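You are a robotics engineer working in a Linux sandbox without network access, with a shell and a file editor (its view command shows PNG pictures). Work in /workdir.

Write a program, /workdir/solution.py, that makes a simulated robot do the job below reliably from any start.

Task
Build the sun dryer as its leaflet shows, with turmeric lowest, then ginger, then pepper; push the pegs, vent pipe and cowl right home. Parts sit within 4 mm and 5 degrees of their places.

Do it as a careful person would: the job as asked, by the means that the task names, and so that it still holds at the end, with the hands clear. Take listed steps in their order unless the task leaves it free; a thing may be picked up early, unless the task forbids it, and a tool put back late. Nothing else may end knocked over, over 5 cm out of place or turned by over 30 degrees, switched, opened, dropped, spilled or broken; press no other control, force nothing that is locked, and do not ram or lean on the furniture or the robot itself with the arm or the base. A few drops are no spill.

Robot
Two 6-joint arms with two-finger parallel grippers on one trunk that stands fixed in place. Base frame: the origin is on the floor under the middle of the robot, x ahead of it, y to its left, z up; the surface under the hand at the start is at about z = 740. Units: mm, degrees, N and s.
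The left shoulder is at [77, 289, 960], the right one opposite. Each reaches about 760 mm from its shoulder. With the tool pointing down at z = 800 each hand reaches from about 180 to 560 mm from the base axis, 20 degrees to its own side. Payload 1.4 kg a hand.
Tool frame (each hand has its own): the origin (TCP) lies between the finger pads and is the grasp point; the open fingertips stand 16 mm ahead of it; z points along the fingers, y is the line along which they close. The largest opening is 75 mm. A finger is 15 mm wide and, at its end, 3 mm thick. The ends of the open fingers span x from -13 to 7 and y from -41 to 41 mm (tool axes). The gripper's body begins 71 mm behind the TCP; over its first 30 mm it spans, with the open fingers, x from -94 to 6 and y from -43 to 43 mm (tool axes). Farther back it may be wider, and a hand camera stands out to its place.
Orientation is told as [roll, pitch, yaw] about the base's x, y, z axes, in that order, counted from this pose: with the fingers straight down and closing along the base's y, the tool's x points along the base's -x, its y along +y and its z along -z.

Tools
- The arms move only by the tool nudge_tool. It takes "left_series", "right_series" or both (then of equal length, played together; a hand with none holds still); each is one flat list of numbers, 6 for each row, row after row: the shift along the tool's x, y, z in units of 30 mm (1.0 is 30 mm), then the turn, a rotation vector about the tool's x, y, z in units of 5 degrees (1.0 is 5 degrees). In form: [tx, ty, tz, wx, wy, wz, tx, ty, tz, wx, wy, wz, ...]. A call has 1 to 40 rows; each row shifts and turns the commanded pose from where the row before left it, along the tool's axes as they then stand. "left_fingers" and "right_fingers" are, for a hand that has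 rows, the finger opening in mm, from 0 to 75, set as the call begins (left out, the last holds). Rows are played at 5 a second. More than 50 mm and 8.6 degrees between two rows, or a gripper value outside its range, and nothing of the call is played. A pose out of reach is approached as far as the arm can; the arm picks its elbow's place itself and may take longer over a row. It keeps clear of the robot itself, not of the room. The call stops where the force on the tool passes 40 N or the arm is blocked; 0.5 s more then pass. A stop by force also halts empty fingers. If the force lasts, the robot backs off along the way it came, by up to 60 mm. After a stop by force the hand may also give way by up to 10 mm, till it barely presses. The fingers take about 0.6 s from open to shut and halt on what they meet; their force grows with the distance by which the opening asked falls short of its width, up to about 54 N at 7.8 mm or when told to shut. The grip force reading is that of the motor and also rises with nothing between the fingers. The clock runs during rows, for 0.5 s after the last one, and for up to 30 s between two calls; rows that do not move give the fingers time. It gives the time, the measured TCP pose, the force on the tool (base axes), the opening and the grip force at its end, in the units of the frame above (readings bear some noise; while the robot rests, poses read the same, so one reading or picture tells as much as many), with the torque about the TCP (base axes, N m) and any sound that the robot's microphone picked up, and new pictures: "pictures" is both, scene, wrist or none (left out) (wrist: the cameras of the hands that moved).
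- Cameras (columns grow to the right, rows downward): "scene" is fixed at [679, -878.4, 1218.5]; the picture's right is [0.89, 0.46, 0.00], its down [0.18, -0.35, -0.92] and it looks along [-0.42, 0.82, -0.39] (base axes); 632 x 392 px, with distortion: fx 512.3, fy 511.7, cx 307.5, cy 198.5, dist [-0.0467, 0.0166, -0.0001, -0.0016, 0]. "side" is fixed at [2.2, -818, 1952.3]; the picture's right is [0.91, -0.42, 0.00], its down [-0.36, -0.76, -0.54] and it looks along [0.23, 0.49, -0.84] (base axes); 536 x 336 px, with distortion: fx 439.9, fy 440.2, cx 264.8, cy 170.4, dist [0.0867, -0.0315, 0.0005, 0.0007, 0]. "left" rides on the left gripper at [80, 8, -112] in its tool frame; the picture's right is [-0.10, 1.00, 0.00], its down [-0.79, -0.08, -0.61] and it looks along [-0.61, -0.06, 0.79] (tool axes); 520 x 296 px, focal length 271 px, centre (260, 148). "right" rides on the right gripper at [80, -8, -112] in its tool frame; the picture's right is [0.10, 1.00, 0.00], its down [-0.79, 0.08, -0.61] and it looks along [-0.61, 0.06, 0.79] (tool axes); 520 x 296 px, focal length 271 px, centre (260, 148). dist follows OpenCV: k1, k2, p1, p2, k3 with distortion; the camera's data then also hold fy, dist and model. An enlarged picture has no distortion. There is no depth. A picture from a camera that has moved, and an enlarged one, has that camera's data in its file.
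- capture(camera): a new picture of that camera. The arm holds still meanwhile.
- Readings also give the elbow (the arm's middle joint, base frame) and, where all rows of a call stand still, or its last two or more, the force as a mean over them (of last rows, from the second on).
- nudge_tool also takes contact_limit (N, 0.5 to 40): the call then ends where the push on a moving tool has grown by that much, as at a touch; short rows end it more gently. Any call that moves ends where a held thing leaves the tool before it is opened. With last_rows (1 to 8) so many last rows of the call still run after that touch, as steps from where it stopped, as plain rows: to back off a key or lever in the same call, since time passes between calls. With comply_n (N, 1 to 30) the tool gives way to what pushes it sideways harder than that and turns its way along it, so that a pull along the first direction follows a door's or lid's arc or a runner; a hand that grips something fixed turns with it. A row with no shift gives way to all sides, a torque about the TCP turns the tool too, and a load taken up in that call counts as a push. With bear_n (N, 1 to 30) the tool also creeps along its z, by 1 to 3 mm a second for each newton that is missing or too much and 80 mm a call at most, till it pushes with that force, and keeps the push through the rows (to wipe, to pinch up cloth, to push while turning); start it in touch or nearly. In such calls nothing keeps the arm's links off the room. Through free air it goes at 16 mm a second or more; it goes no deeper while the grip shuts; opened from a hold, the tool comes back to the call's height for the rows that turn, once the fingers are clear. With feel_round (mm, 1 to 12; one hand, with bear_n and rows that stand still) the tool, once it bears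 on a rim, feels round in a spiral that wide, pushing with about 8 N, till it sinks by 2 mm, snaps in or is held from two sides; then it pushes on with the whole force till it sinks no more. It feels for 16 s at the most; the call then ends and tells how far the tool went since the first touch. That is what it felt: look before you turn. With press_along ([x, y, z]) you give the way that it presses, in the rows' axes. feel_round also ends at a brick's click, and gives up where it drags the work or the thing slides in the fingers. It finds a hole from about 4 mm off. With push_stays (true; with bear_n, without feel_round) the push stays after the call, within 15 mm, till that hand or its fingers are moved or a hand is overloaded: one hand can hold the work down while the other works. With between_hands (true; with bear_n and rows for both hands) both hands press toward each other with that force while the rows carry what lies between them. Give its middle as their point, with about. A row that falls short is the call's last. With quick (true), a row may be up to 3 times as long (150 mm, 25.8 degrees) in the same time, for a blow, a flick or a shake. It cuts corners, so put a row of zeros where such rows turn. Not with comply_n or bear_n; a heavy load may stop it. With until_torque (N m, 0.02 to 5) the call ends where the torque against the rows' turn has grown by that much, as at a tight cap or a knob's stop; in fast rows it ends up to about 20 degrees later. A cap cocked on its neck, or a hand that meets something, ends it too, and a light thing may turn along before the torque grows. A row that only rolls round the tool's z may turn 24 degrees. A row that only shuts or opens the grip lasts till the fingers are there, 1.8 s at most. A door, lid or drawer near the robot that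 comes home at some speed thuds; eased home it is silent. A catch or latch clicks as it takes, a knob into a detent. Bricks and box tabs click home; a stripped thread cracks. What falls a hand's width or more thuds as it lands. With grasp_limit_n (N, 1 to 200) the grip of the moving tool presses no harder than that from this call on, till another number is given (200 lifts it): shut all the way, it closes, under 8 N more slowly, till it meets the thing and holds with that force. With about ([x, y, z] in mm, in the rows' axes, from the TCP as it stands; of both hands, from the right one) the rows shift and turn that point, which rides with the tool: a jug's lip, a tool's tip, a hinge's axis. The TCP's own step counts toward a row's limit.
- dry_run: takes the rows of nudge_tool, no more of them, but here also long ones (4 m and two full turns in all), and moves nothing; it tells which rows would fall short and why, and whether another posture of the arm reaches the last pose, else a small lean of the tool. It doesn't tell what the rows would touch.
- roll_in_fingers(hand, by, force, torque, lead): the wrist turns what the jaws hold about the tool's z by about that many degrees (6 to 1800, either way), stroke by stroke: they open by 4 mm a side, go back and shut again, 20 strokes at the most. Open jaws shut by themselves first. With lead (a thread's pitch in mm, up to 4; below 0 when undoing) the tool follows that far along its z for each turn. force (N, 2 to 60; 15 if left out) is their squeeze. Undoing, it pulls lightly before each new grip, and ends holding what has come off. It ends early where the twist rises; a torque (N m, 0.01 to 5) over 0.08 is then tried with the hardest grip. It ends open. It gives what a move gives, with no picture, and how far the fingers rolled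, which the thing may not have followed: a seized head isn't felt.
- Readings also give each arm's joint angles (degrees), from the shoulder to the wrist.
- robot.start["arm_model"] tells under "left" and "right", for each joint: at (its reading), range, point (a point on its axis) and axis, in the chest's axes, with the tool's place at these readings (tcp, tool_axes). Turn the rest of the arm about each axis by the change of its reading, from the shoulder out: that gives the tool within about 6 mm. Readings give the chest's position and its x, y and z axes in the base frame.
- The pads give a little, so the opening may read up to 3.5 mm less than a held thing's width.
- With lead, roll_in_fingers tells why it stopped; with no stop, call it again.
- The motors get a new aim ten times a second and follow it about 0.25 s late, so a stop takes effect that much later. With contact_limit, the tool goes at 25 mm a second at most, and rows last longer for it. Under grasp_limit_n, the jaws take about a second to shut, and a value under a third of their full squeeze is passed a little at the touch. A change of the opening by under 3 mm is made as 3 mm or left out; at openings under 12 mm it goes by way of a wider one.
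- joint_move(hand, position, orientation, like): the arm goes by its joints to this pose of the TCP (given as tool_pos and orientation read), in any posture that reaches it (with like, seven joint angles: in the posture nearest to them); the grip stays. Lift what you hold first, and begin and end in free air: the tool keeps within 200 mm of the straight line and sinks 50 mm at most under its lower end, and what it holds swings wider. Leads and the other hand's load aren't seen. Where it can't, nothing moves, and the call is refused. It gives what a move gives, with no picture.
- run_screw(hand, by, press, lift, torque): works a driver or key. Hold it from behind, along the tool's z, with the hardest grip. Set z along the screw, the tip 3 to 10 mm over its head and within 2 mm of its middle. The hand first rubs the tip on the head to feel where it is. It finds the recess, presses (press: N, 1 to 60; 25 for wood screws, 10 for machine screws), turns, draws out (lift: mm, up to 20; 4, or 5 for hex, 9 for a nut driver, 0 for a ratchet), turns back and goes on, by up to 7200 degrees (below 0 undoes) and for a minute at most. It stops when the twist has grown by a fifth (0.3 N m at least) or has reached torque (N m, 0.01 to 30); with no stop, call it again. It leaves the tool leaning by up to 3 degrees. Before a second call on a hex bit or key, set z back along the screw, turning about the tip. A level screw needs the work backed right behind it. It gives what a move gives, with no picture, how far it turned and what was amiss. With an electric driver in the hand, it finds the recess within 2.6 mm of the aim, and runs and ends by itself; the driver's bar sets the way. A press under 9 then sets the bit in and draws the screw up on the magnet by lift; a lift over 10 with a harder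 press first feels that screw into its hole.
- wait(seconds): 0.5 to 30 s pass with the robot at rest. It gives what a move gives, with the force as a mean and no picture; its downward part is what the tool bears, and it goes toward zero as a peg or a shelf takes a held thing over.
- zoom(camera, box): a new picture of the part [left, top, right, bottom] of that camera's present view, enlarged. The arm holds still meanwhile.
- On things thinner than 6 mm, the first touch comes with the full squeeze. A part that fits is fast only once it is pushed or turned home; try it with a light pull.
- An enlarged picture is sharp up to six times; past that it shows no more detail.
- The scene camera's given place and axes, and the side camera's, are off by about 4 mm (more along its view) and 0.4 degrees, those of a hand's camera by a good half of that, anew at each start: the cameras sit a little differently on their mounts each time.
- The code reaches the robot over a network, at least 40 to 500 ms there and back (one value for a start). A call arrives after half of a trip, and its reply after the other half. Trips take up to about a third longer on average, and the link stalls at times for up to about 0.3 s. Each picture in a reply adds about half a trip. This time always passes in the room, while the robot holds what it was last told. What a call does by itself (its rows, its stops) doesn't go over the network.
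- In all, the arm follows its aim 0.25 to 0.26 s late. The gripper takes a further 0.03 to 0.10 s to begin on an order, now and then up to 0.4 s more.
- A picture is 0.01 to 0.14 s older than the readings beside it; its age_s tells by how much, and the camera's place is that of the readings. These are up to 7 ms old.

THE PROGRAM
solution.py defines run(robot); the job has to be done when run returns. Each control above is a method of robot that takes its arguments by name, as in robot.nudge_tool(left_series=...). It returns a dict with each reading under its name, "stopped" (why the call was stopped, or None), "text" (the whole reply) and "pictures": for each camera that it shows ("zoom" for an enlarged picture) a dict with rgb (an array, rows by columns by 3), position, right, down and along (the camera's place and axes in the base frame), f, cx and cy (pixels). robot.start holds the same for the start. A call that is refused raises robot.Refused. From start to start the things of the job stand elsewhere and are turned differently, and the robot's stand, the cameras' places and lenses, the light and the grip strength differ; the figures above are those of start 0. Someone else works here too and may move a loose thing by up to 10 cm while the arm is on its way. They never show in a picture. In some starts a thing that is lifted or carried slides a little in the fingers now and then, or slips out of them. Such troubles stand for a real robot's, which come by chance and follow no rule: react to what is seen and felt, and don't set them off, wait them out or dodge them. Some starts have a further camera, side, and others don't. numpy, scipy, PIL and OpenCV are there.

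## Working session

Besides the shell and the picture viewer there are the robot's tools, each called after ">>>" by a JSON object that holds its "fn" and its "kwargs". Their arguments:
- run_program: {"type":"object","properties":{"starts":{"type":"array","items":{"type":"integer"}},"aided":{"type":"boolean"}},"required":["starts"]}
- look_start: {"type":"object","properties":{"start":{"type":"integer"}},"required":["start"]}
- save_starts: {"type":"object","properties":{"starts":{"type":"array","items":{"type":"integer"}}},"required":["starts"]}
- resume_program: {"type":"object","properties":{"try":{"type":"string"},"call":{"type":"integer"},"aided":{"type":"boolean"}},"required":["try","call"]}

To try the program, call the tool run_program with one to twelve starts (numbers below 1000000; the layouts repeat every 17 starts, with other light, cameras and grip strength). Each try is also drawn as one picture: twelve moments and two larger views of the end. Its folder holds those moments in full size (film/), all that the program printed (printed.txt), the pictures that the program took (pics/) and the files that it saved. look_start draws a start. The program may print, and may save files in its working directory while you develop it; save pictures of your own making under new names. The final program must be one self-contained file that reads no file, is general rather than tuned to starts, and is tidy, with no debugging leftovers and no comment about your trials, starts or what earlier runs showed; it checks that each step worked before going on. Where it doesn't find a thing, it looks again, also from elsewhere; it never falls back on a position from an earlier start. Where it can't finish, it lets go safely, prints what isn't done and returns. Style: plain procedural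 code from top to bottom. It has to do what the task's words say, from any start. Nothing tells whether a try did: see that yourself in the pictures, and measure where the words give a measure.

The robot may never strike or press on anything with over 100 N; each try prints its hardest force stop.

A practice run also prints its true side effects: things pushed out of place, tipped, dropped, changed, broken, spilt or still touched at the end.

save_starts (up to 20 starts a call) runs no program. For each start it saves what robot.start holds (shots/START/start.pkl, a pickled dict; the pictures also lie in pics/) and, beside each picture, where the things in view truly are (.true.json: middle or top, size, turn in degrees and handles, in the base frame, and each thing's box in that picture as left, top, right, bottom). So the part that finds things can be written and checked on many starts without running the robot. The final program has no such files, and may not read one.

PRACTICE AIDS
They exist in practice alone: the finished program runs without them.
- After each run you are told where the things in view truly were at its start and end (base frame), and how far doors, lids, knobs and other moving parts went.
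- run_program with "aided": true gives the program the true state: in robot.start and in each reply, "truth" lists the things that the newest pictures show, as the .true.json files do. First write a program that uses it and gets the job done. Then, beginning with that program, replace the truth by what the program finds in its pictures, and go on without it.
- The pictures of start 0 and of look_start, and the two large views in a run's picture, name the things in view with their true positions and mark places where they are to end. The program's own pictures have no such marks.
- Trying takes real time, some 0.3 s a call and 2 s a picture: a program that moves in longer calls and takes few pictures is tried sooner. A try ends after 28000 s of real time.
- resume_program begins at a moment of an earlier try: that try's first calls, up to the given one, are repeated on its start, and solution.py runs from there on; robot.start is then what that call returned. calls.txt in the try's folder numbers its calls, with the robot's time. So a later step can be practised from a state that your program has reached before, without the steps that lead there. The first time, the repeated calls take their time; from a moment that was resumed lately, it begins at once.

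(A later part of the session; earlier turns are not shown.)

```bash
cd /workdir; cat src/10_frames.py src/20_models.py src/30_filter.py
```

```text
"""Builds the sun dryer: sides, back panel, three trays, front pane, roof, pegs, vent pipe and cowl.

Every part has a solid model whose edges are fitted to the pictures. One Kalman filter holds the poses of the
parts together with the errors of the arms and cameras, so each look also calibrates the robot. For each step the
program searches for a grasp that is reachable and clear both where the part lies and where it goes, carries it
there, looks again, puts it in by feel and checks the result.

Units are mm and degrees. Poses are 4 x 4 matrices; small errors are twists (shift in mm, turn in radians).
"""
import itertools

import cv2
import numpy as np
from scipy.sparse.csgraph import dijkstra
from scipy.spatial import ConvexHull
from scipy.spatial.transform import Rotation

cv2.setNumThreads(1)

HANDS = ('left', 'right')
OTHER = {'left': 'right', 'right': 'left'}
SIDE = {'left': 1.0, 'right': -1.0}
TABLE = 740.0
RNG = np.random.default_rng(0)
W = {}  # all that is known about the robot and the bench


# ---------------------------------------------------------------- frames

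def shift(x=0.0, y=0.0, z=0.0):
    T = np.zeros(np.broadcast(x, y, z).shape + (4, 4)) + np.eye(4)
    T[..., 0, 3], T[..., 1, 3], T[..., 2, 3] = x, y, z
    return T


def turn(axis, degrees):
    i, j = {'x': (1, 2), 'y': (2, 0), 'z': (0, 1)}[axis]
    a = np.radians(degrees)
    T = np.zeros(np.shape(a) + (4, 4)) + np.eye(4)
    T[..., i, i] = T[..., j, j] = np.cos(a)
    T[..., j, i] = np.sin(a)
    T[..., i, j] = -np.sin(a)
    return T


def inv(T):
    out = np.zeros(T.shape) + np.eye(4)
    out[..., :3, :3] = np.swapaxes(T[..., :3, :3], -1, -2)
    out[..., :3, 3:] = -out[..., :3, :3] @ T[..., :3, 3:]
    return out


def apply(T, points):
    """Points (N, 3) carried by one pose or by a stack of poses."""
    return np.atleast_2d(points) @ np.swapaxes(T[..., :3, :3], -1, -2) + T[..., None, :3, 3]


def from_twist(x):
    x = np.asarray(x, float)
    T = shift(x[..., 0], x[..., 1], x[..., 2])
    T[..., :3, :3] = Rotation.from_rotvec(x[..., 3:]).as_matrix()
    return T


def to_twist(T):
    return np.concatenate([T[..., :3, 3], Rotation.from_matrix(T[..., :3, :3]).as_rotvec()], -1)


def adjoint(T):
    A = np.zeros((6, 6))
    A[:3, :3] = A[3:, 3:] = T[:3, :3]
    A[:3, 3:] = np.cross(T[:3, 3], T[:3, :3].T).T
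    return A


def spread(mm, degrees):
    """Covariance of a twist from its standard deviations."""
    return np.diag(np.r_[np.broadcast_to(mm, 3), np.radians(np.broadcast_to(degrees, 3))] ** 2)


def apart(A, B):
    """Distance and angle between two poses."""
    x = to_twist(inv(A) @ B)
    return np.linalg.norm(x[..., :3], axis=-1), np.degrees(np.linalg.norm(x[..., 3:], axis=-1))


def heading(T):
    return np.degrees(np.arctan2(T[..., 1, 0], T[..., 0, 0]))


def between(A, B, count):
    """Poses on the straight way from A (left out) to B."""
    return A @ from_twist(np.linspace(0, 1, count + 1)[1:, None] * to_twist(inv(A) @ B))


DOWN = turn('y', 180)  # the tool with its fingers straight down


# ---------------------------------------------------------------- arms

JOINT_MIN = np.array([-100.0, -70.0, 24.0, -88.0, 8.0, -118.0])
JOINT_MAX = np.array([125.0, 110.0, 170.0, 88.0, 172.0, 118.0])
UPPER_ARM, FOREARM, ELBOW_RISE, WRIST = 264.0, 245.0, 60.0, 74.0
TOOL_REACH, TOOL_OFFSET, SHOULDER = 166.3, 44.0, 20.0
LINK_MASSES = ((1, 1.5, (0, 0, 140)), (2, 1.0, (120, 0, 55)), (3, 0.45, (60, 0, 30)))
HAND_MASSES = ((4, 0.4, (-44, 0, -150)), (5, 0.7, (-40, 0, -85)))


def nominal_mount(hand):
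    return shift(60, 300 * SIDE[hand], 960)


def link_frames(hand, q, mount):
    """Frames of the turret, upper arm, forearm, two wrist links and the tool."""
    s = SIDE[hand]
    turret = mount @ turn('z', -s * q[..., 0])
    upper = turret @ shift(SHOULDER) @ turn('y', q[..., 1])
    fore = upper @ shift(z=UPPER_ARM) @ turn('y', q[..., 2] - 90)
    pitch = fore @ shift(FOREARM, 0, ELBOW_RISE) @ turn('y', q[..., 3])
    swing = pitch @ shift(WRIST) @ turn('z', s * (q[..., 4] - 90))
    tool = swing @ turn('x', -s * q[..., 5]) @ shift(TOOL_REACH, 0, -TOOL_OFFSET) @ turn('y', 90)
    return turret, upper, fore, pitch, swing, tool


def solve_joints(hand, T, mount):
    """Joint angles for tool poses; nan where a pose is out of reach."""
    s = SIDE[hand]
    T = inv(mount) @ T
    wrist = T[..., :3, 3] - TOOL_OFFSET * T[..., :3, 0] - TOOL_REACH * T[..., :3, 2]
    azimuth = np.degrees(np.arctan2(wrist[..., 1], wrist[..., 0]))
    R = turn('z', -azimuth) @ T
    swing = np.degrees(np.arcsin(np.clip(R[..., 1, 2], -1, 1)))
    pitch = np.degrees(np.arctan2(-R[..., 2, 2], R[..., 0, 2]))
    rest = turn('z', -swing) @ turn('y', -pitch) @ R
    roll = np.degrees(np.arctan2(rest[..., 2, 1], rest[..., 1, 1]))
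    out = np.hypot(wrist[..., 0], wrist[..., 1]) - SHOULDER - WRIST * np.cos(np.radians(pitch))
    up = wrist[..., 2] + WRIST * np.sin(np.radians(pitch))
    fore = np.hypot(FOREARM, ELBOW_RISE)
    cosine = (out ** 2 + up ** 2 - UPPER_ARM ** 2 - fore ** 2) / (2 * UPPER_ARM * fore)
    bend = np.where(np.abs(cosine) <= 1, np.arccos(np.clip(cosine, -1, 1)), np.nan)
    lean = np.degrees(np.arctan2(out, up) - np.arctan2(fore * np.sin(bend), UPPER_ARM + fore * np.cos(bend)))
    elbow = np.degrees(bend + np.arctan2(ELBOW_RISE, FOREARM))
    return np.stack([-s * azimuth, lean, elbow, (pitch - lean - elbow + 270) % 360 - 180, 90 + s * swing, -s * roll], -1)


def joint_axes(hand, frames):
    """A point on each joint's axis, and the axis."""
    s = SIDE[hand]
    turret, upper, fore, pitch, swing, tool = frames
    points = np.array([T[:3, 3] for T in (turret, upper, fore, pitch, swing, swing)])
    return points, np.array([-s * turret[:3, 2], upper[:3, 1], fore[:3, 1], pitch[:3, 1], s * swing[:3, 2], -s * tool[:3, 2]])


def gravity_torques(hand, q, load):
    """Torque of the weights about each joint (N m); load is the held mass and its place in the tool."""
    frames = link_frames(hand, q, np.eye(4))
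    points, axes = joint_axes(hand, frames)
    masses = [(k, kg, apply(frames[k], at)[0]) for k, kg, at in LINK_MASSES]
    masses += [(k, kg, apply(frames[5], at)[0]) for k, kg, at in HAND_MASSES + ((5, *load),)]
    torques = np.zeros(6)
    for k, kg, at in masses:
        arm = at - points
        torques[:k + 1] += ((arm[:, 0] * axes[:, 1] - arm[:, 1] * axes[:, 0]) * kg * 9.81e-3)[:k + 1]
    return torques
# ---------------------------------------------------------------- solid models

COLOURS = {'table': (175, 175, 165), 'slate': (75, 74, 80), 'pine': (215, 172, 115), 'teak': (170, 105, 60),
           'black': (42, 42, 44), 'peg': (95, 48, 42), 'metal': (175, 175, 175), 'hole': (35, 28, 24),
           'spice': (105, 100, 90), 'robot': (50, 48, 46), 'paper': (205, 195, 180)}
MATERIALS = list(COLOURS)
MIRRORING = [MATERIALS.index('metal'), MATERIALS.index('table')]  # edges between these are faint and go either way
LOG_COLOURS = np.log(np.array(list(COLOURS.values()), float) + 20)


def box(x0, x1, y0, y1, z0, z1):
    return np.array([(x, y, z) for x in (x0, x1) for y in (y0, y1) for z in (z0, z1)], float)


def prism(outline, low, high, axis):
    return np.array([np.insert(np.array(p, float), axis, w) for w in (low, high) for p in outline])


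def lathe(*profile):
    angles = np.arange(32) * np.pi / 16
    return np.array([(r * np.cos(a), r * np.sin(a), z) for r, z in profile for a in angles])


def mirrored(solids, axis):
    flip = np.where(np.arange(3) == axis, -1.0, 1.0)
    return solids + [(material, corners * flip) for material, corners in solids]


def make_model(solids, boxes=(), kg=0.0, turns=1):
    """solids are convex (material, corners); boxes (limits, then the radius of upright edges) serve collision checks.

    turns is the model's symmetry about z: 1, 2, or 0 for a round thing."""
    planes, owner, edges, corners = [], [], [], []
    for index, (_, points) in enumerate(solids):
        hull = ConvexHull(points)
        face = (np.abs(hull.equations[:, None] - hull.equations).max(2) < 1e-5).argmax(1)
        for triangle, own, neighbours in zip(hull.simplices + len(corners), face, face[hull.neighbors]):
            edges += [np.delete(triangle, k) for k in range(3) if own < neighbours[k]]
        planes += list(hull.equations[np.unique(face)])
        owner += [index] * len(np.unique(face))
        corners += list(points)
    corners = np.array(corners)
    middle = (corners.min(0) + corners.max(0)) / 2
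    boxes = np.array([(*limits, 0)[:7] for limits in boxes], float)
    return dict(solids=solids, planes=np.array(planes), owner=np.array(owner), edges=np.array(edges), corners=corners,
                first=np.searchsorted(owner, np.arange(len(solids))), middle=middle, kg=kg, turns=turns,
                materials=np.array([MATERIALS.index(material) for material, _ in solids]),
                radius=np.linalg.norm(corners - middle, axis=1).max(), boxes=boxes)


def base_model():
    end = ('pine', prism([(70.6, 20), (79, 20), (79, 40), (73, 40), (70.6, 36)], 72, 88.5, 0))
    slot = [('pine', prism([(88.5, 20), (98, 20), (98, 40), (90.9, 40), (88.5, 36)], -79, 79, 1)),
            ('pine', prism([(62, 20), (71.5, 20), (71.5, 36), (69.1, 40), (62, 40)], -48, 48, 1))] + mirrored([end], 1)
    return make_model([('slate', box(-119.5, 119.5, -84.5, 84.5, 0, 19.6))] + mirrored(slot, 0),
                      [(-120, 120, -85, 85, 0, 20), (62, 98, -79, 79, 20, 40), (-98, -62, -79, 79, 20, 40)], 2.0, 2)


def side_model():
    """The board lies about x = 0, with its runners toward +x."""
    solids = [('teak', box(-8, 1, -70, 70, 0, 125)), ('teak', box(1, 8, -54.2, 54.2, 0, 125)),
              ('teak', np.vstack([box(-8, 8, -18, 18, 125, 155.5), box(-5, 5, -15, 15, 159, 160)])),
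              ('hole', box(-8.05, 8.05, -4, 4, 140, 148))] + mirrored([('teak', box(1, 8, 61.8, 70, 0, 125))], 1)
    for z in RUNNERS:
        solids.append(('pine', prism([(-52, z - 5), (52, z - 5), (52, z - 3), (46, z), (-46, z), (-52, z - 3)], 8, 18, 0)))
    return make_model(solids, [(-8, 8, -70, 70, 0, 125), (-8, 8, -18, 18, 125, 160)]
                      + [(8, 18, -52, 52, z - 5, z) for z in RUNNERS], 0.21)


def panel_model(glazed):
    edge = [(75, 0), (78, 4), (78, 120), (75, 124)]
    if glazed:
        solids = mirrored([('pine', prism(edge + [(66, 124), (66, 0)], -3, 3, 1))], 0)
        solids += [('pine', box(-66, 66, -3, 3, 0, 12)), ('pine', box(-66, 66, -3, 3, 112, 124))]
    else:
        solids = [('black', prism(edge + [(-x, z) for x, z in edge], -3, 3, 1))]
    return make_model(solids, [(-78, 78, -3, 3, 0, 124)], 0.08, 2)


def tray_model():
    end = ('pine', prism([(62.5, -49), (67.5, -49), (70.5, -42), (70.5, 42), (67.5, 49), (62.5, 49)], 0, 18, 2))
    solids = mirrored([end], 0) + mirrored([('pine', box(-62.5, 62.5, 42.4, 49, 0, 18))], 1)
    boxes = [(-70.5, 70.5, -49, 49, 0, 6), (-70.5, 70.5, -49, -42.4, 0, 18), (-70.5, 70.5, 42.4, 49, 0, 18),
             (-70.5, -62.5, -49, 49, 0, 18), (62.5, 70.5, -49, 49, 0, 18)]
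    return make_model(solids + [('spice', box(-62.5, 62.5, -42.4, 42.4, 0, 3))], boxes, 0.06, 2)


def roof_model():
    end = [('teak', box(88.8, 115, -62, 62, 0, 12)), ('teak', box(62, 71.2, -62, 62, 0, 12))]
    end += mirrored([('teak', box(71.2, 88.8, 18.8, 62, 0, 12))], 1)
    solids = mirrored(end, 0) + mirrored([('teak', box(-115, 115, 62, 80, 0, 12))], 1)
    solids += [('teak', box(-22, 22, -62, 62, 0, 12)), ('metal', lathe((19, 12), (19, 28))),
               ('hole', lathe((14, 27), (14, 28.05)))]
    return make_model(solids, [(-115, 115, -80, 80, 0, 12), (-19, 19, -19, 19, 12, 28, 19)], 0.28, 2)


def peg_model():
    """The axis is x, with the tip toward +x and the underside of the head at x = 0."""
    shaft = np.vstack([box(-0.2, 22.1, -3.35, 3.35, -3.35, 3.35), box(29.1, 29.2, -1.8, 1.8, -1.8, 1.8)])
    return make_model([('peg', box(-17.8, -0.2, -6.8, 6.8, -6.8, 6.8)), ('peg', shaft)],
                      [(-18, 0, -7, 7, -7, 7), (0, 29, -3.5, 3.5, -3.5, 3.5)], 0.005)


def pipe_model():
    """The axis is z, with the narrow end at z = 0."""
    solids = [('black', lathe((14.6, 13.9), (14.6, 53.2), (13.9, 54))), ('black', lathe((10.4, 0), (12, 3.6), (12, 13.9))),
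              ('hole', lathe((8.9, -0.05), (8.9, 1))), ('hole', lathe((11.5, 53), (11.5, 54.05)))]
    return make_model(solids, [(-14.6, 14.6, -14.6, 14.6, 0, 54, 14.6)], 0.02, 0)


def cowl_model():
    solids = [('metal', lathe((24, 13), (24, 21), (1.6, 29.1))), ('metal', lathe((18.4, 0), (18.4, 10.2))),
              ('hole', lathe((15, 10), (15, 13)))]
    return make_model(solids, [(-24, 24, -24, 24, 13, 23, 24), (-18.5, 18.5, -18.5, 18.5, 0, 29, 18.5)], 0.03, 0)


def holder_model():
    solids = [('pine', box(-110, 110, -70, 70, 0, 12))]
    for x, gap in ((-85, 9), (-25, 9), (35, 4), (85, 4)):
        solids += [('pine', box(x + gap, x + gap + 8, -60, 60, 12, 32)), ('pine', box(x - gap - 8, x - gap, -60, 60, 12, 32))]
    return make_model(solids, [(-110, 110, -70, 70, 0, 32)])


def leaflet_model():
    """x runs up the sheet and z out of its face. Of the print, only the dryer's view from above is drawn."""
    solids = [('paper', box(4, 301, -210, 210, -3, 0)), ('teak', box(16, 85, -169, -73, 0, 0.05))]
    solids += [('paper', box(24, 76, y - 16, y, 0, 0.1)) for y in (-96, -130)]
    return make_model(solids, [(0, 304, -212, 212, -120, 0)])


def hand_model(gap):
    g = gap / 2
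    blade = np.array([(x, g + y, z) for z, front, thick in ((16, -5, 3), (-37, -45, 20), (-59, -45, 27))
                      for x in (front, 7) for y in (0, thick)], float)
    heel = prism([(-45, -37), (-93, -54), (-93, -59), (-45, -59)], g, g + 27, 1)
    return make_model(mirrored([('robot', blade), ('robot', heel)], 1) + [('robot', box(-96, 8, -50 - g / 2, 50 + g / 2, -90, -59))])


RUNNERS = (30, 62, 94)
SHELF = shift(160, 0, 859)  # the front edge of the robot's own shelf, on which its arms stand
MODELS = {'base': base_model(), 'side': side_model(), 'back': panel_model(False), 'pane': panel_model(True),
          'tray': tray_model(), 'roof': roof_model(), 'peg': peg_model(), 'pipe': pipe_model(), 'cowl': cowl_model(),
          'holder': holder_model(), 'leaflet': leaflet_model(),
          'shelf': make_model([('robot', box(-245, 0, -433, 433, -65, 0))], [(-245, 1.5, -435, 435, -66, 1)])}
TRAYS = ('turmeric', 'ginger', 'pepper')
KIND = {'base': 'base', 'holder': 'holder', 'leaflet': 'leaflet', 'side 1': 'side', 'side 2': 'side', 'back': 'back',
        'pane': 'pane', 'turmeric': 'tray', 'ginger': 'tray', 'pepper': 'tray', 'roof': 'roof', 'peg 1': 'peg',
        'peg 2': 'peg', 'pipe': 'pipe', 'cowl': 'cowl', 'rack': 'rack', 'shelf': 'shelf'}
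IN_HOLDER = {'side 1': shift(-85, 0, 12), 'side 2': shift(-25, 0, 12) @ turn('z', 180),
             'back': shift(35, 0, 12) @ turn('z', 90), 'pane': shift(85, 0, 12) @ turn('z', 90)}
MODELS['rack'] = make_model(MODELS['holder']['solids'] + [
    (material, apply(T, corners)) for name, T in IN_HOLDER.items() for material, corners in MODELS[KIND[name]]['solids']])
# How each thing can rest on the bench, the usual way first.
REST_POSES = {kind: [np.eye(4)] for kind in MODELS}
REST_POSES.update(peg=[shift(-5.5, 0, 7)], leaflet=[turn('y', -62)],
                  pipe=[shift(27, 0, 14.6) @ turn('y', -90), np.eye(4), shift(z=54) @ turn('y', 180)])


def model_of(name):
    return MODELS[KIND[name]]


def lookalikes(name, T):
    """A pose and, for things whose ends or faces are hard to tell apart from afar, the same turned round."""
    turned = {'pipe': shift(z=54) @ turn('x', 180), 'peg': shift(11) @ turn('z', 180), 'side': turn('z', 180)}
    return [T, T @ turned[KIND[name]]] if KIND[name] in turned else [T]
# ---------------------------------------------------------------- the filter

# An arm's errors: six joint offsets, the give of joints 2 to 6 (degrees per N m), and two backlash widths.
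ARM_MEAN = np.array([0, 0, 0, 0, 0, 0, 0.04, 0.02, 0.31, 0.47, 0.47, 0.13, 0.12])
ARM_SPREAD = np.array([0.5, 0.5, 0.5, 3.5, 2.0, 2.0, 0.02, 0.04, 0.08, 0.15, 0.2, 0.03, 0.03])
TOOL_SLACK = spread(0.3, 0.05)


def allocate(count):
    start = len(W['x'])
    W['x'] = np.r_[W['x'], np.zeros(count)]
    W['P'] = np.pad(W['P'], (0, count))
    return slice(start, start + count)


def put(name, parent, pose, cov):
    """Starts the estimate of a frame afresh: its pose in its parent and the covariance in its own axes."""
    at = W['nodes'][name]['at'] if name in W['nodes'] else allocate(6)
    W['nodes'][name] = dict(parent=parent, pose=from_twist(to_twist(pose)), at=at)
    W['x'][at] = W['P'][at] = W['P'][:, at] = 0
    W['P'][at, at] = cov


def loosen(name, cov):
    at = W['nodes'][name]['at']
    W['P'][at, at] += cov


def level_spread(name, pose, mm, degrees):
    """Covariance, in its own axes, of a thing that may have slid and turned on a level surface."""
    A = adjoint(pose)
    A[:3, 3:] = 0
    cov = A.T @ spread((mm, mm, 0.15), (0.08, 0.08, degrees)) @ A
    return without_spin(name, cov)


def without_spin(name, cov):
    if model_of(name)['turns'] == 0:
        cov = cov.copy()
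        cov[5] = cov[:, 5] = 0
        cov[5, 5] = 1e-8
    return cov


def start_filter(start):
    W.update(x=np.zeros(0), P=np.zeros((0, 0)), nodes={}, arms={}, state={}, cameras={}, held=dict.fromkeys(HANDS),
             things=['shelf'], unseen=[], homes={}, seated={}, pushed=set(), handy=set(), done=set(), snaps=0, setbacks=0, upset=False)
    for hand in HANDS:
        W['arms'][hand] = allocate(len(ARM_MEAN))
        W['x'][W['arms'][hand]] = ARM_MEAN
        put('mount ' + hand, None, nominal_mount(hand) @ turn('y', -0.6), np.eye(6))
        put(hand, 'arm', np.eye(4), TOOL_SLACK)
    put('shelf', None, SHELF, spread((7, 4, 1), (0.1, 0.1, 0.3)))
    take_readings(start)
    W.update(aim={hand: W['state'][hand]['read'] for hand in HANDS}, trail=dict.fromkeys(HANDS, np.zeros(6)))
    for camera in HANDS + ('scene',):
        picture = start['pictures'][camera]
        pose = shift(*picture['position'])
        pose[:3, :3] = Rotation.from_matrix(np.transpose([picture['right'], picture['down'], picture['along']])).as_matrix()
        if camera in HANDS:
            put('eye ' + camera, camera, inv(W['state'][camera]['read']) @ pose, np.eye(6))
        else:
            put('eye ' + camera, None, pose, np.eye(6))
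        W['cameras'][camera] = dict(f=picture['f'], cx=picture['cx'], cy=picture['cy'], size=picture['rgb'].shape[1::-1])
    forget_calibration()


def forget_calibration():
    """Keeps the estimates of the robot's errors but gives them their full uncertainty."""
    blocks = [(W['arms'][hand], np.diag(ARM_SPREAD ** 2)) for hand in HANDS]
    blocks += [(W['nodes']['mount ' + hand]['at'], spread((15, 5, 5), (0.3, 0.45, 0.05))) for hand in HANDS]
    blocks += [(W['nodes']['eye ' + camera]['at'], spread((1.5, 1.5, 2.5), 0.2) if camera in HANDS else spread((4, 4, 7), 0.4))
               for camera in W['cameras']]
    for at, cov in blocks:
        W['P'][at] = W['P'][:, at] = 0
        W['P'][at, at] = cov


def take_readings(reply):
    for hand in HANDS:
        if hand + '_tool_pos' not in reply:
            continue
        roll, pitch, yaw = reply[hand + '_orientation']
        read = shift(*reply[hand + '_tool_pos']) @ turn('z', yaw) @ turn('y', pitch) @ turn('x', roll) @ DOWN
        coarse = np.delete(reply[hand + '_joint angles'], 2)
        q = solve_joints(hand, read, nominal_mount(hand))
        if not np.abs(q - coarse).max() < 1:
            q = coarse
        old = W['state'].get(hand, dict(q=q, play=0.0))
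        set_state(hand, dict(read=read, q=q, play=turret_play(old, q), gap=reply[hand + '_finger_gap'],
                             force=np.array(reply[hand + '_ft_force'])))


def turret_play(state, q):
    """Where the first joint stands in its backlash, from -1 to 1, after a move to q."""
    return np.clip(state['play'] - (q[0] - state['q'][0]) / ARM_MEAN[11], -1, 1)


def set_state(hand, state):
    if hand in W['state'] and np.abs(state['q'] - W['state'][hand]['q']).max() > 3:
        put(hand, 'arm', np.eye(4), TOOL_SLACK)
    elif hand in W['state'] and np.abs(state['q'] - W['state'][hand]['q']).max() > 0.2:
        loosen(hand, TOOL_SLACK / 4)
    W['state'][hand] = state


def error_terms(hand, q, play):
    """The matrix that turns an arm's error figures into the errors of its six joints."""
    name = W['held'][hand]
    load = (model_of(name)['kg'], apply(W['nodes'][name]['pose'], model_of(name)['middle'])[0]) if name else (0.0, (0, 0, 0))
    torques = gravity_torques(hand, q, load)
    return np.column_stack([np.eye(6), np.diag(torques)[:, 1:], np.eye(6)[0] * play, np.tanh(torques / 0.05)])


def true_joints(hand):
    state = W['state'][hand]
    return state['q'] + error_terms(hand, state['q'], state['play']) @ W['x'][W['arms'][hand]]


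def locate(name):
    """A frame's pose, and how its twist in the world depends on the filter's state."""
    node = W['nodes'][name]
    if node['parent'] is None:
        T, J = np.eye(4), np.zeros((6, len(W['x'])))
    elif node['parent'] == 'arm':
        state = W['state'][name]
        if 'terms' not in state or state['load'] != W['held'][name]:
            state.update(terms=error_terms(name, state['q'], state['play']), load=W['held'][name])
        mount, J = locate('mount ' + name)
        frames = link_frames(name, state['q'] + state['terms'] @ W['x'][W['arms'][name]], mount)
        points, axes = joint_axes(name, frames)
        J[:, W['arms'][name]] = np.radians(np.hstack([np.cross(points, axes), axes]).T) @ state['terms']
        T = frames[5]
    else:
        T, J = locate(node['parent'])
    T = T @ node['pose'] @ from_twist(W['x'][node['at']])
    J[:, node['at']] += adjoint(T)
    return T, J


def pose(name):
    return locate(name)[0]


def relative(name, frame):
    """Pose of one frame in another, and its derivative in the former's axes."""
    (A, JA), (B, JB) = locate(name), locate(frame)
    return inv(B) @ A, adjoint(inv(A)) @ (JA - JB)


def doubt(name, frame):
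    """Largest standard deviation (mm) of the corners of a thing, as seen from another frame."""
    G = relative(name, frame)[1]
    corners = model_of(name)['corners']
    corners = box(*np.column_stack([corners.min(0), corners.max(0)]).ravel())
    moves = np.array([adjoint(shift(*-corner))[:3] @ G for corner in corners])
    return np.sqrt(np.linalg.eigvalsh(moves @ W['P'] @ np.swapaxes(moves, 1, 2)).max())


def fuse(name, frame, seen, info, pull, floor):
    """Takes in that a thing was seen at a pose in a frame; info and pull are the fit's normal equations there."""
    soften = np.linalg.inv(np.eye(6) + info @ floor)
    info, pull = soften @ info, soften @ pull
    before = W['x'].copy()
    for _ in range(3):
        expected, G = relative(name, frame)
        gain = W['P'] @ G.T @ np.linalg.inv(np.eye(6) + info @ G @ W['P'] @ G.T)
        W['x'] = before + gain @ (info @ (to_twist(inv(expected) @ seen) + G @ (W['x'] - before)) + pull)
    P = W['P'] - gain @ info @ G @ W['P']
    W['P'] = (P + P.T) / 2
```

```bash
cd /workdir; cat src/40_vision.py src/45_looking.py
```

```text
# ---------------------------------------------------------------- fitting models to pictures

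LIGHT_AND_HUE = np.array([[0.33, 0.34, 0.33], [1.0, 0.0, -1.0]], np.float32).T
HAND_MODELS = {}


def make_picture(camera, data):
    """A picture without distortion, with the state of the arms when it was taken."""
    rgb = np.ascontiguousarray(data['rgb'])
    if 'dist' in data:
        K = np.array([[data['f'], 0, data['cx'] - 0.5], [0, data['fy'], data['cy'] - 0.5], [0, 0, 1]])
        square = K.copy()
        square[1, 1] = data['f']
        rgb = cv2.undistort(rgb, K, np.asarray(data['dist'], float), None, square)
    return dict(camera=camera, eye='eye ' + camera, rgb=rgb, f=data['f'], cx=data['cx'], cy=data['cy'],
                size=rgb.shape[1::-1], state=dict(W['state']))


def layer(picture, key):
    """Filtered versions of a picture; only those of the last one used are kept."""
    if W.get('layers', {}).get('of') is not picture:
        smooth = cv2.GaussianBlur(picture['rgb'].astype(np.float32), (0, 0), 0.6)
        W['layers'] = {'of': picture, 'smooth': smooth, 'log': np.log(smooth + 20)}
    layers = W['layers']
    if key not in layers:
        blurred = cv2.GaussianBlur(layers['log'] @ LIGHT_AND_HUE, (0, 0), key)
        slopes = np.dstack([cv2.Sobel(blurred, -1, 1, 0), cv2.Sobel(blurred, -1, 0, 1)]) * (key + 0.4) * 0.31
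        layers[key] = slopes
    return layers[key]


def sample(image, uv, method=cv2.INTER_LINEAR, border=cv2.BORDER_CONSTANT):
    uv = uv.astype(np.float32)
    return cv2.remap(image, uv[..., 0], uv[..., 1], method, borderMode=border)


def project(lens, points):
    return points[..., :2] / np.maximum(points[..., 2:], 1) * lens['f'] + (lens['cx'] - 0.5, lens['cy'] - 0.5)


def rays_through(lens, uv):
    return np.column_stack([(uv - (lens['cx'] - 0.5, lens['cy'] - 0.5)) / lens['f'], np.ones(len(uv))])


def within(lens, uv, margin):
    return (uv > margin).all(-1) & (uv < np.subtract(lens['size'], margin + 1)).all(-1)


def cast(solids, rays, shrink=0.0, faces=True):
    """Depth, material and normal where rays from the origin meet a list of (model, pose)."""
    depth, material, normal = np.full(len(rays), np.inf), np.zeros(len(rays), int), np.zeros((len(rays), 3))
    unit = rays / np.linalg.norm(rays, axis=1)[:, None]
    for model, T in solids:
        middle = apply(T, model['middle'])[0]
        near = np.flatnonzero(middle @ middle - np.maximum(unit @ middle, 0) ** 2 < model['radius'] ** 2)
        if not len(near):
            continue
        normals = model['planes'][:, :3] @ T[:3, :3].T
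        heights = (normals @ T[:3, 3] - model['planes'][:, 3] - shrink).astype(np.float32)
        slopes = rays[near].astype(np.float32) @ normals.T.astype(np.float32) + np.float32(1e-12)
        cuts = heights / slopes
        entries = np.where(slopes < 0, cuts, -np.inf)
        entry = np.maximum.reduceat(entries, model['first'], 1)
        entry[(entry > np.minimum.reduceat(np.where(slopes > 0, cuts, np.inf), model['first'], 1)) | (entry <= 0)] = np.inf
        solid, hit = entry.argmin(1), entry.min(1)
        first = hit < depth[near]
        depth[near[first]] = hit[first]
        if faces:
            material[near[first]] = model['materials'][solid[first]]
            normal[near[first]] = normals[np.where(model['owner'] == solid[first, None], entries[first], -np.inf).argmax(1)]
    return depth, material, normal


def stage(camera, leave_out=()):
    """All that may hide something from a camera, in the camera's frame."""
    to_camera = inv(pose('eye ' + camera))
    solids = [(model_of(name), to_camera @ pose(name)) for name in W['things'] if name not in leave_out]
    balls = []
    for hand in HANDS:
        gap = round(W['state'][hand]['gap'])
        if gap not in HAND_MODELS:
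            HAND_MODELS[gap] = hand_model(gap)
        solids.append((HAND_MODELS[gap], to_camera @ pose(hand)))
        if hand != camera:
            centres, radii = arm_balls(hand, true_joints(hand))
            balls.append(np.column_stack([apply(to_camera, centres), radii]))
    return dict(solids=solids, balls=np.vstack(balls), up=to_camera[:3, 2], to_camera=to_camera)


def behind_balls(points, balls):
    distance = np.linalg.norm(points, axis=1)
    along = np.clip(points @ balls[:, :3].T / distance[:, None], 0, distance[:, None])
    return ((balls[:, :3] ** 2).sum(1) - 2 * along * (points @ balls[:, :3].T) / distance[:, None] + along ** 2
            < balls[:, 3] ** 2).any(1)


def in_sight(points, solids, balls):
    depth = cast(solids, points / points[:, 2:], 0.04, False)[0]
    return (depth > points[:, 2] - 0.02) & ~behind_balls(points, balls)


def subset(samples, keep):
    return {key: values[keep] for key, values in samples.items()}


def edge_samples(lens, model, T, scene, count=450):
    """Points along those edges of a model that should show, with the step in colour expected across them."""
    corners = apply(T, model['corners'])
    edges = model['edges'][(corners[model['edges'], 2] > 15).all(1)]
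    a, b = project(lens, corners[edges[:, 0]]), project(lens, corners[edges[:, 1]])
    length = np.linalg.norm(b - a, axis=1)
    pitch = np.clip(np.minimum(length, 500).sum() / count / 3, 2.5, 9)
    number = np.where(length > 1, np.clip(np.round(length / pitch), 1, 150), 0).astype(int)
    edge = np.repeat(np.arange(len(edges)), number)
    part = ((np.arange(len(edge)) - np.repeat(np.cumsum(number) - number, number) + 0.5) / number[edge])[:, None]
    points = model['corners'][edges[edge, 0]] * (1 - part) + model['corners'][edges[edge, 1]] * part
    direction = (b - a)[edge] / length[edge, None]
    samples = dict(point=points, uv=project(lens, apply(T, points)), normal=direction[:, ::-1] * (-1, 1),
                   weight=np.minimum(length[edge] / number[edge] / min(pitch, 4), 1))
    samples = subset(samples, within(lens, samples['uv'], 3))
    solids = scene['solids'] + [(model, T)]
    samples = subset(samples, in_sight(apply(T, samples['point']), solids, scene['balls']))
    sides = []
    for offset in (-0.8, 0.8):
        rays = rays_through(lens, samples['uv'] + offset * samples['normal'])
        depth, material, normal = cast(solids, rays)
        normal[np.isinf(depth)] = scene['up']
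        light = 0.55 + 0.45 * np.maximum(normal @ scene['up'], -0.2)
        sides.append((rays * np.minimum(depth, 1e4)[:, None], material, normal, LOG_COLOURS[material] + np.log(light)[:, None]))
    (point0, material0, normal0, colour0), (point1, material1, normal1, colour1) = sides
    samples['shiny'] = np.isin(material0, MIRRORING) & np.isin(material1, MIRRORING)
    samples['step'] = np.where(samples['shiny'][:, None], 0.3, colour1 - colour0)
    gap = np.abs(((point1 - point0) * normal0).sum(1))
    samples['worth'] = samples['weight'] * np.clip(np.linalg.norm(samples['step'], axis=1), 0.1, 0.6) / 0.6
    return subset(samples, (material0 != material1) | ((normal0 * normal1).sum(1) < 0.9) | (gap > 4))


def sample_slopes(lens, samples, T):
    """How far each sample moves across its edge (px) for a twist of the model."""
    points, normal = apply(T, samples['point']), samples['normal']
    g = lens['f'] / points[:, 2:] * np.column_stack([normal, -(normal * points[:, :2]).sum(1) / points[:, 2]]) @ T[:3, :3]
    return np.hstack([g, np.cross(samples['point'], g)])


def nearby_edges(picture, samples, reach):
    """For each sample, the offsets of the picture's edges across it and how well each suits the expected step."""
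    offsets = np.arange(-reach - 1, reach + 1.01, 0.5)
    across = samples['uv'][:, None] + offsets[:, None] * samples['normal'][:, None]
    along = (samples['normal'][:, ::-1] * (1, -1))[:, None]
    colours = sum(sample(layer(picture, 'smooth'), across + k * along, cv2.INTER_CUBIC, cv2.BORDER_REPLICATE)
                  for k in (-1.3, 0, 1.3)) / 3
    steps = colours[:, 2:] - colours[:, :-2]
    size = np.linalg.norm(steps, axis=2)
    before, here, after = size[:, :-2], size[:, 1:-1], size[:, 2:]
    place = offsets[2:-2] + 0.25 * (before - after) / np.minimum(before - 2 * here + after, -1e-6)
    steps = (steps / (colours[:, 1:-1] + 20))[:, 1:-1]
    strength, expected = np.linalg.norm(steps, axis=2), np.linalg.norm(samples['step'], axis=1)[:, None]
    likeness = (steps * samples['step'][:, None]).sum(2) / (strength * expected + 1e-6)
    sure = np.clip(expected / 0.5, 0, 1) * ~samples['shiny'][:, None]
    suits = strength ** 2 / (strength ** 2 + (0.03 + 0.06 * sure) ** 2) * (1 - 0.85 * sure * (1 - np.clip(0.3 + likeness, 0, 1)))
    suits *= (here > before) & (here >= after)
    best = np.argsort(-suits, 1)[:, :4]
    return np.take_along_axis(place, best, 1), np.take_along_axis(suits, best, 1)


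def agreement(picture, samples, poses, blur):
    """How well the picture's slopes, blurred, agree with the samples, for each of many poses."""
    slopes = sample(layer(picture, blur), project(picture, apply(poses, samples['point'])))
    expected = samples['step'] @ LIGHT_AND_HUE
    expected /= np.linalg.norm(expected, axis=1)[:, None] + 0.1
    expected = np.hstack([expected * samples['normal'][:, :1], expected * samples['normal'][:, 1:]]).astype(np.float32)
    steps = np.einsum('hnc,nc->hn', slopes, expected) / 0.3
    return np.tanh(np.where(samples['shiny'], 4 * np.abs(steps), steps)) @ samples['worth'] / samples['worth'].sum()


def search_poses(picture, samples, T, cov):
    """A few poses within the covariance that suit the picture, found from coarse to fine."""
    samples = subset(samples, RNG.permutation(len(samples['uv']))[:200])
    J = sample_slopes(picture, samples, T)
    metric, info = J.T @ J / len(J), np.linalg.inv(cov)
    width = np.sqrt(np.trace(metric @ cov))
    tries = RNG.standard_normal((int(np.clip(60 * width, 300, 1500)), 6)) @ np.linalg.cholesky(cov).T
    tries[0] = 0
    for blur in [b for b in (8, 8, 5, 5, 3, 3, 2, 2, 1.2, 1.2) if b < max(0.6 * width, 1.3)]:
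        score = agreement(picture, samples, T @ from_twist(tries), blur) - 0.004 * ((tries @ info) * tries).sum(1)
        tries, best = tries[np.argsort(-score)[:200]], []
        while len(tries) and len(best) < 15:
            best.append(tries[0])
            tries = tries[(((tries - best[-1]) @ metric) * (tries - best[-1])).sum(1) > blur ** 2 / 2]
        best = np.array(best)
        steps = RNG.standard_normal((300, 6)) @ np.linalg.cholesky(np.linalg.inv(info + 4 * metric / blur ** 2)).T
        tries = np.vstack([best, best[(len(best) * RNG.random(300) ** 2).astype(int)] + steps])
    return T @ from_twist(best[:2])


def refine(picture, samples, T, expected, cov, widths):
    """Moves a pose until its edges lie on the picture's. Gives the pose, the share that matches and the normal equations."""
    samples = dict(samples, uv=project(picture, apply(T, samples['point'])))
    place, suits = nearby_edges(picture, samples, int(2 * widths[0] + 1))
    J, prior, x = sample_slopes(picture, samples, T), np.linalg.inv(cov), np.zeros(6)
    home = prior @ to_twist(inv(T) @ expected)
    for width in widths:
        share = suits * np.exp(-0.5 * ((place - (J @ x)[:, None]) / width) ** 2)
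        total = share.sum(1)
        weight = samples['weight'] * total / (total + 0.15) / max(width, 1.0) ** 2
        info, pull = (J.T * weight) @ J, J.T @ (weight * (share * place).sum(1) / (total + 1e-12))
        x = np.linalg.solve(info + prior, pull + home)
    match = np.minimum(share.max(1) / 0.5, 1) @ samples['worth'] / samples['worth'].sum()
    return dict(pose=T @ from_twist(x), match=match, info=info, pull=pull - info @ x, worth=samples['worth'].sum())


def fit_model(picture, model, T, cov, scene, least=12):
    """The best fit of a model near a pose in the camera, or None where too little of it shows."""
    samples = edge_samples(picture, model, T, scene)
    if samples['worth'].sum() < least:
        return None
    J = sample_slopes(picture, samples, T)
    width = np.sqrt(np.trace(J.T @ J @ cov) / len(J))
    starts = [T] + (list(search_poses(picture, samples, T, cov)) if width > 1.5 else [])
    fits = [refine(picture, samples, start, T, cov, (1.6, 1.4, 1.2, 1.0, 0.9, 0.8)) for start in starts]
    fit = max(fits, key=lambda f: f['match'])
    if np.abs(J @ to_twist(inv(T) @ fit['pose'])).max() > 2.5:
        samples = edge_samples(picture, model, fit['pose'], scene)
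        if samples['worth'].sum() < least:
            return None
    return dict(refine(picture, samples, fit['pose'], T, cov, (1.0, 0.8, 0.7, 0.7, 0.7)), width=width)


def fit_thing(picture, name, least=12):
    T, G = relative(name, picture['eye'])
    cov = G @ W['P'] @ G.T + without_spin(name, spread(0.25, 0.05))
    return fit_model(picture, model_of(name), T, cov, stage(picture['camera'], [name]), least)


def accept(picture, name, fit):
    """Hands a fit to the filter, allowing for the errors of the model itself."""
    T = fit['pose']
    sight = T[:3, :3].T @ T[:3, 3]
    floor = spread(0.15, 0.07)
    floor[:3, :3] += np.outer(sight, sight) * (0.15 / model_of(name)['radius']) ** 2
    fuse(name, picture['eye'], T, fit['info'], fit['pull'], floor)
# ---------------------------------------------------------------- looking

GOOD_MATCH = 0.62
FINEST = 5.0  # pixels per mm; larger pictures show details that the models lack


def outline(name):
    corners = model_of(name)['corners']
    return apply(pose(name), box(*np.column_stack([corners.min(0), corners.max(0)]).ravel()))


def snapshot(camera, points=None):
    """A new picture; with points in the world, enlarged to the part that shows them. None if they are out of view."""
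    lens = W['cameras'][camera]
    size = np.array(lens['size'], float)
    if points is not None:
        points = apply(inv(pose('eye ' + camera)), points)
        uv = project(lens, points)
        low, high = np.clip(uv.min(0) - 6, 0, size), np.clip(uv.max(0) + 6, 0, size)
        if (high - low).min() < 10:
            return None
        part = size * max(((high - low) / size).max(), 1 / 6, lens['f'] / max(points[:, 2].min(), 1) / FINEST)
        if part[0] < 0.85 * size[0]:
            corner = np.clip((low + high - part) / 2, 0, size - part)
            reply = control('zoom', camera=camera, box=np.round(np.r_[corner, corner + part]).astype(int).tolist())
            return make_picture(camera, reply['pictures']['zoom'])
    return make_picture(camera, control('capture', camera=camera)['pictures'][camera])


def study(picture, names):
    """Fits things to a picture, the best known first. Gives the fits of those that should show."""
    fits = []
    note_picture(picture, names)  # DEV
    for name in sorted(names, key=lambda name: doubt(name, picture['eye'])) if picture else ():
        fit = fit_thing(picture, name)
        if fit:
            fits.append(fit)
            note_fit(picture, name, fit)  # DEV
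            if fit['match'] > GOOD_MATCH:
                accept(picture, name, fit)
    return fits


def study_together(pictures, name, spreads):
    """Fits one thing to several pictures and gives the matches.

    It tries each picture first, and each added covariance, till all fit well. A later covariance has to fit clearly better."""
    before, results = (W['x'], W['P']), []
    for (k, cov), first in itertools.product(enumerate(spreads), range(len(pictures))):
        W['x'], W['P'] = before[0].copy(), before[1].copy()
        loosen(name, cov)
        fits = [fit for picture in pictures[first:] + pictures[:first] for fit in study(picture, [name])]
        matches = [fit['match'] for fit in fits]
        results.append((sum((fit['match'] - 0.45) * np.sqrt(fit['worth']) for fit in fits) - 1.8 * k, matches, W['x'], W['P']))
        if min(matches, default=1) > 0.75:
            break
    _, matches, W['x'], W['P'] = max(results, key=lambda result: result[0], default=(0, [], *before))
    return matches


def share_seen(camera, points, leave_out):
    scene = stage(camera, leave_out)
    points = apply(scene['to_camera'], points)
    shown = (points[:, 2] > 20) & within(W['cameras'][camera], project(W['cameras'][camera], points), 5)
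    return in_sight(points[shown], scene['solids'], scene['balls']).sum() / len(points)


def find_view(hand, points, leave_out, distances):
    """Joint angles from which a hand's camera sees many of the points, or None."""
    eye, count, state = W['nodes']['eye ' + hand]['pose'], 600, W['state'][hand]
    T = (turn('z', RNG.uniform(0, 360, count)) @ turn('y', RNG.uniform(0, 70, count))
         @ turn('z', RNG.uniform(0, 360, count)) @ DOWN @ eye)
    distance = RNG.uniform(*distances, count)
    T[:, :3, 3] = points.mean(0) - distance[:, None] * (T[:, :3, :3] @ (0, -0.26, 0.97))
    q = joints_for(hand, T @ inv(eye))
    usable = (joint_room(hand, q) > 4) & (clearance(hand, q, gripper_balls(state['gap']), obstacles(hand)) > 28)
    effort = distance / 1500 + np.linalg.norm((q - true_joints(hand)) * JOINT_WEIGHTS, axis=1) / 1500
    errors, scores = true_joints(hand) - state['q'], {}
    for k in np.flatnonzero(usable)[:25]:
        W['state'][hand] = dict(q=q[k] - errors, play=0.0, gap=state['gap'])
        scores[k] = share_seen(hand, points, leave_out) - effort[k]
    W['state'][hand] = state
    return q[max(scores, key=scores.get)] if scores else None
```

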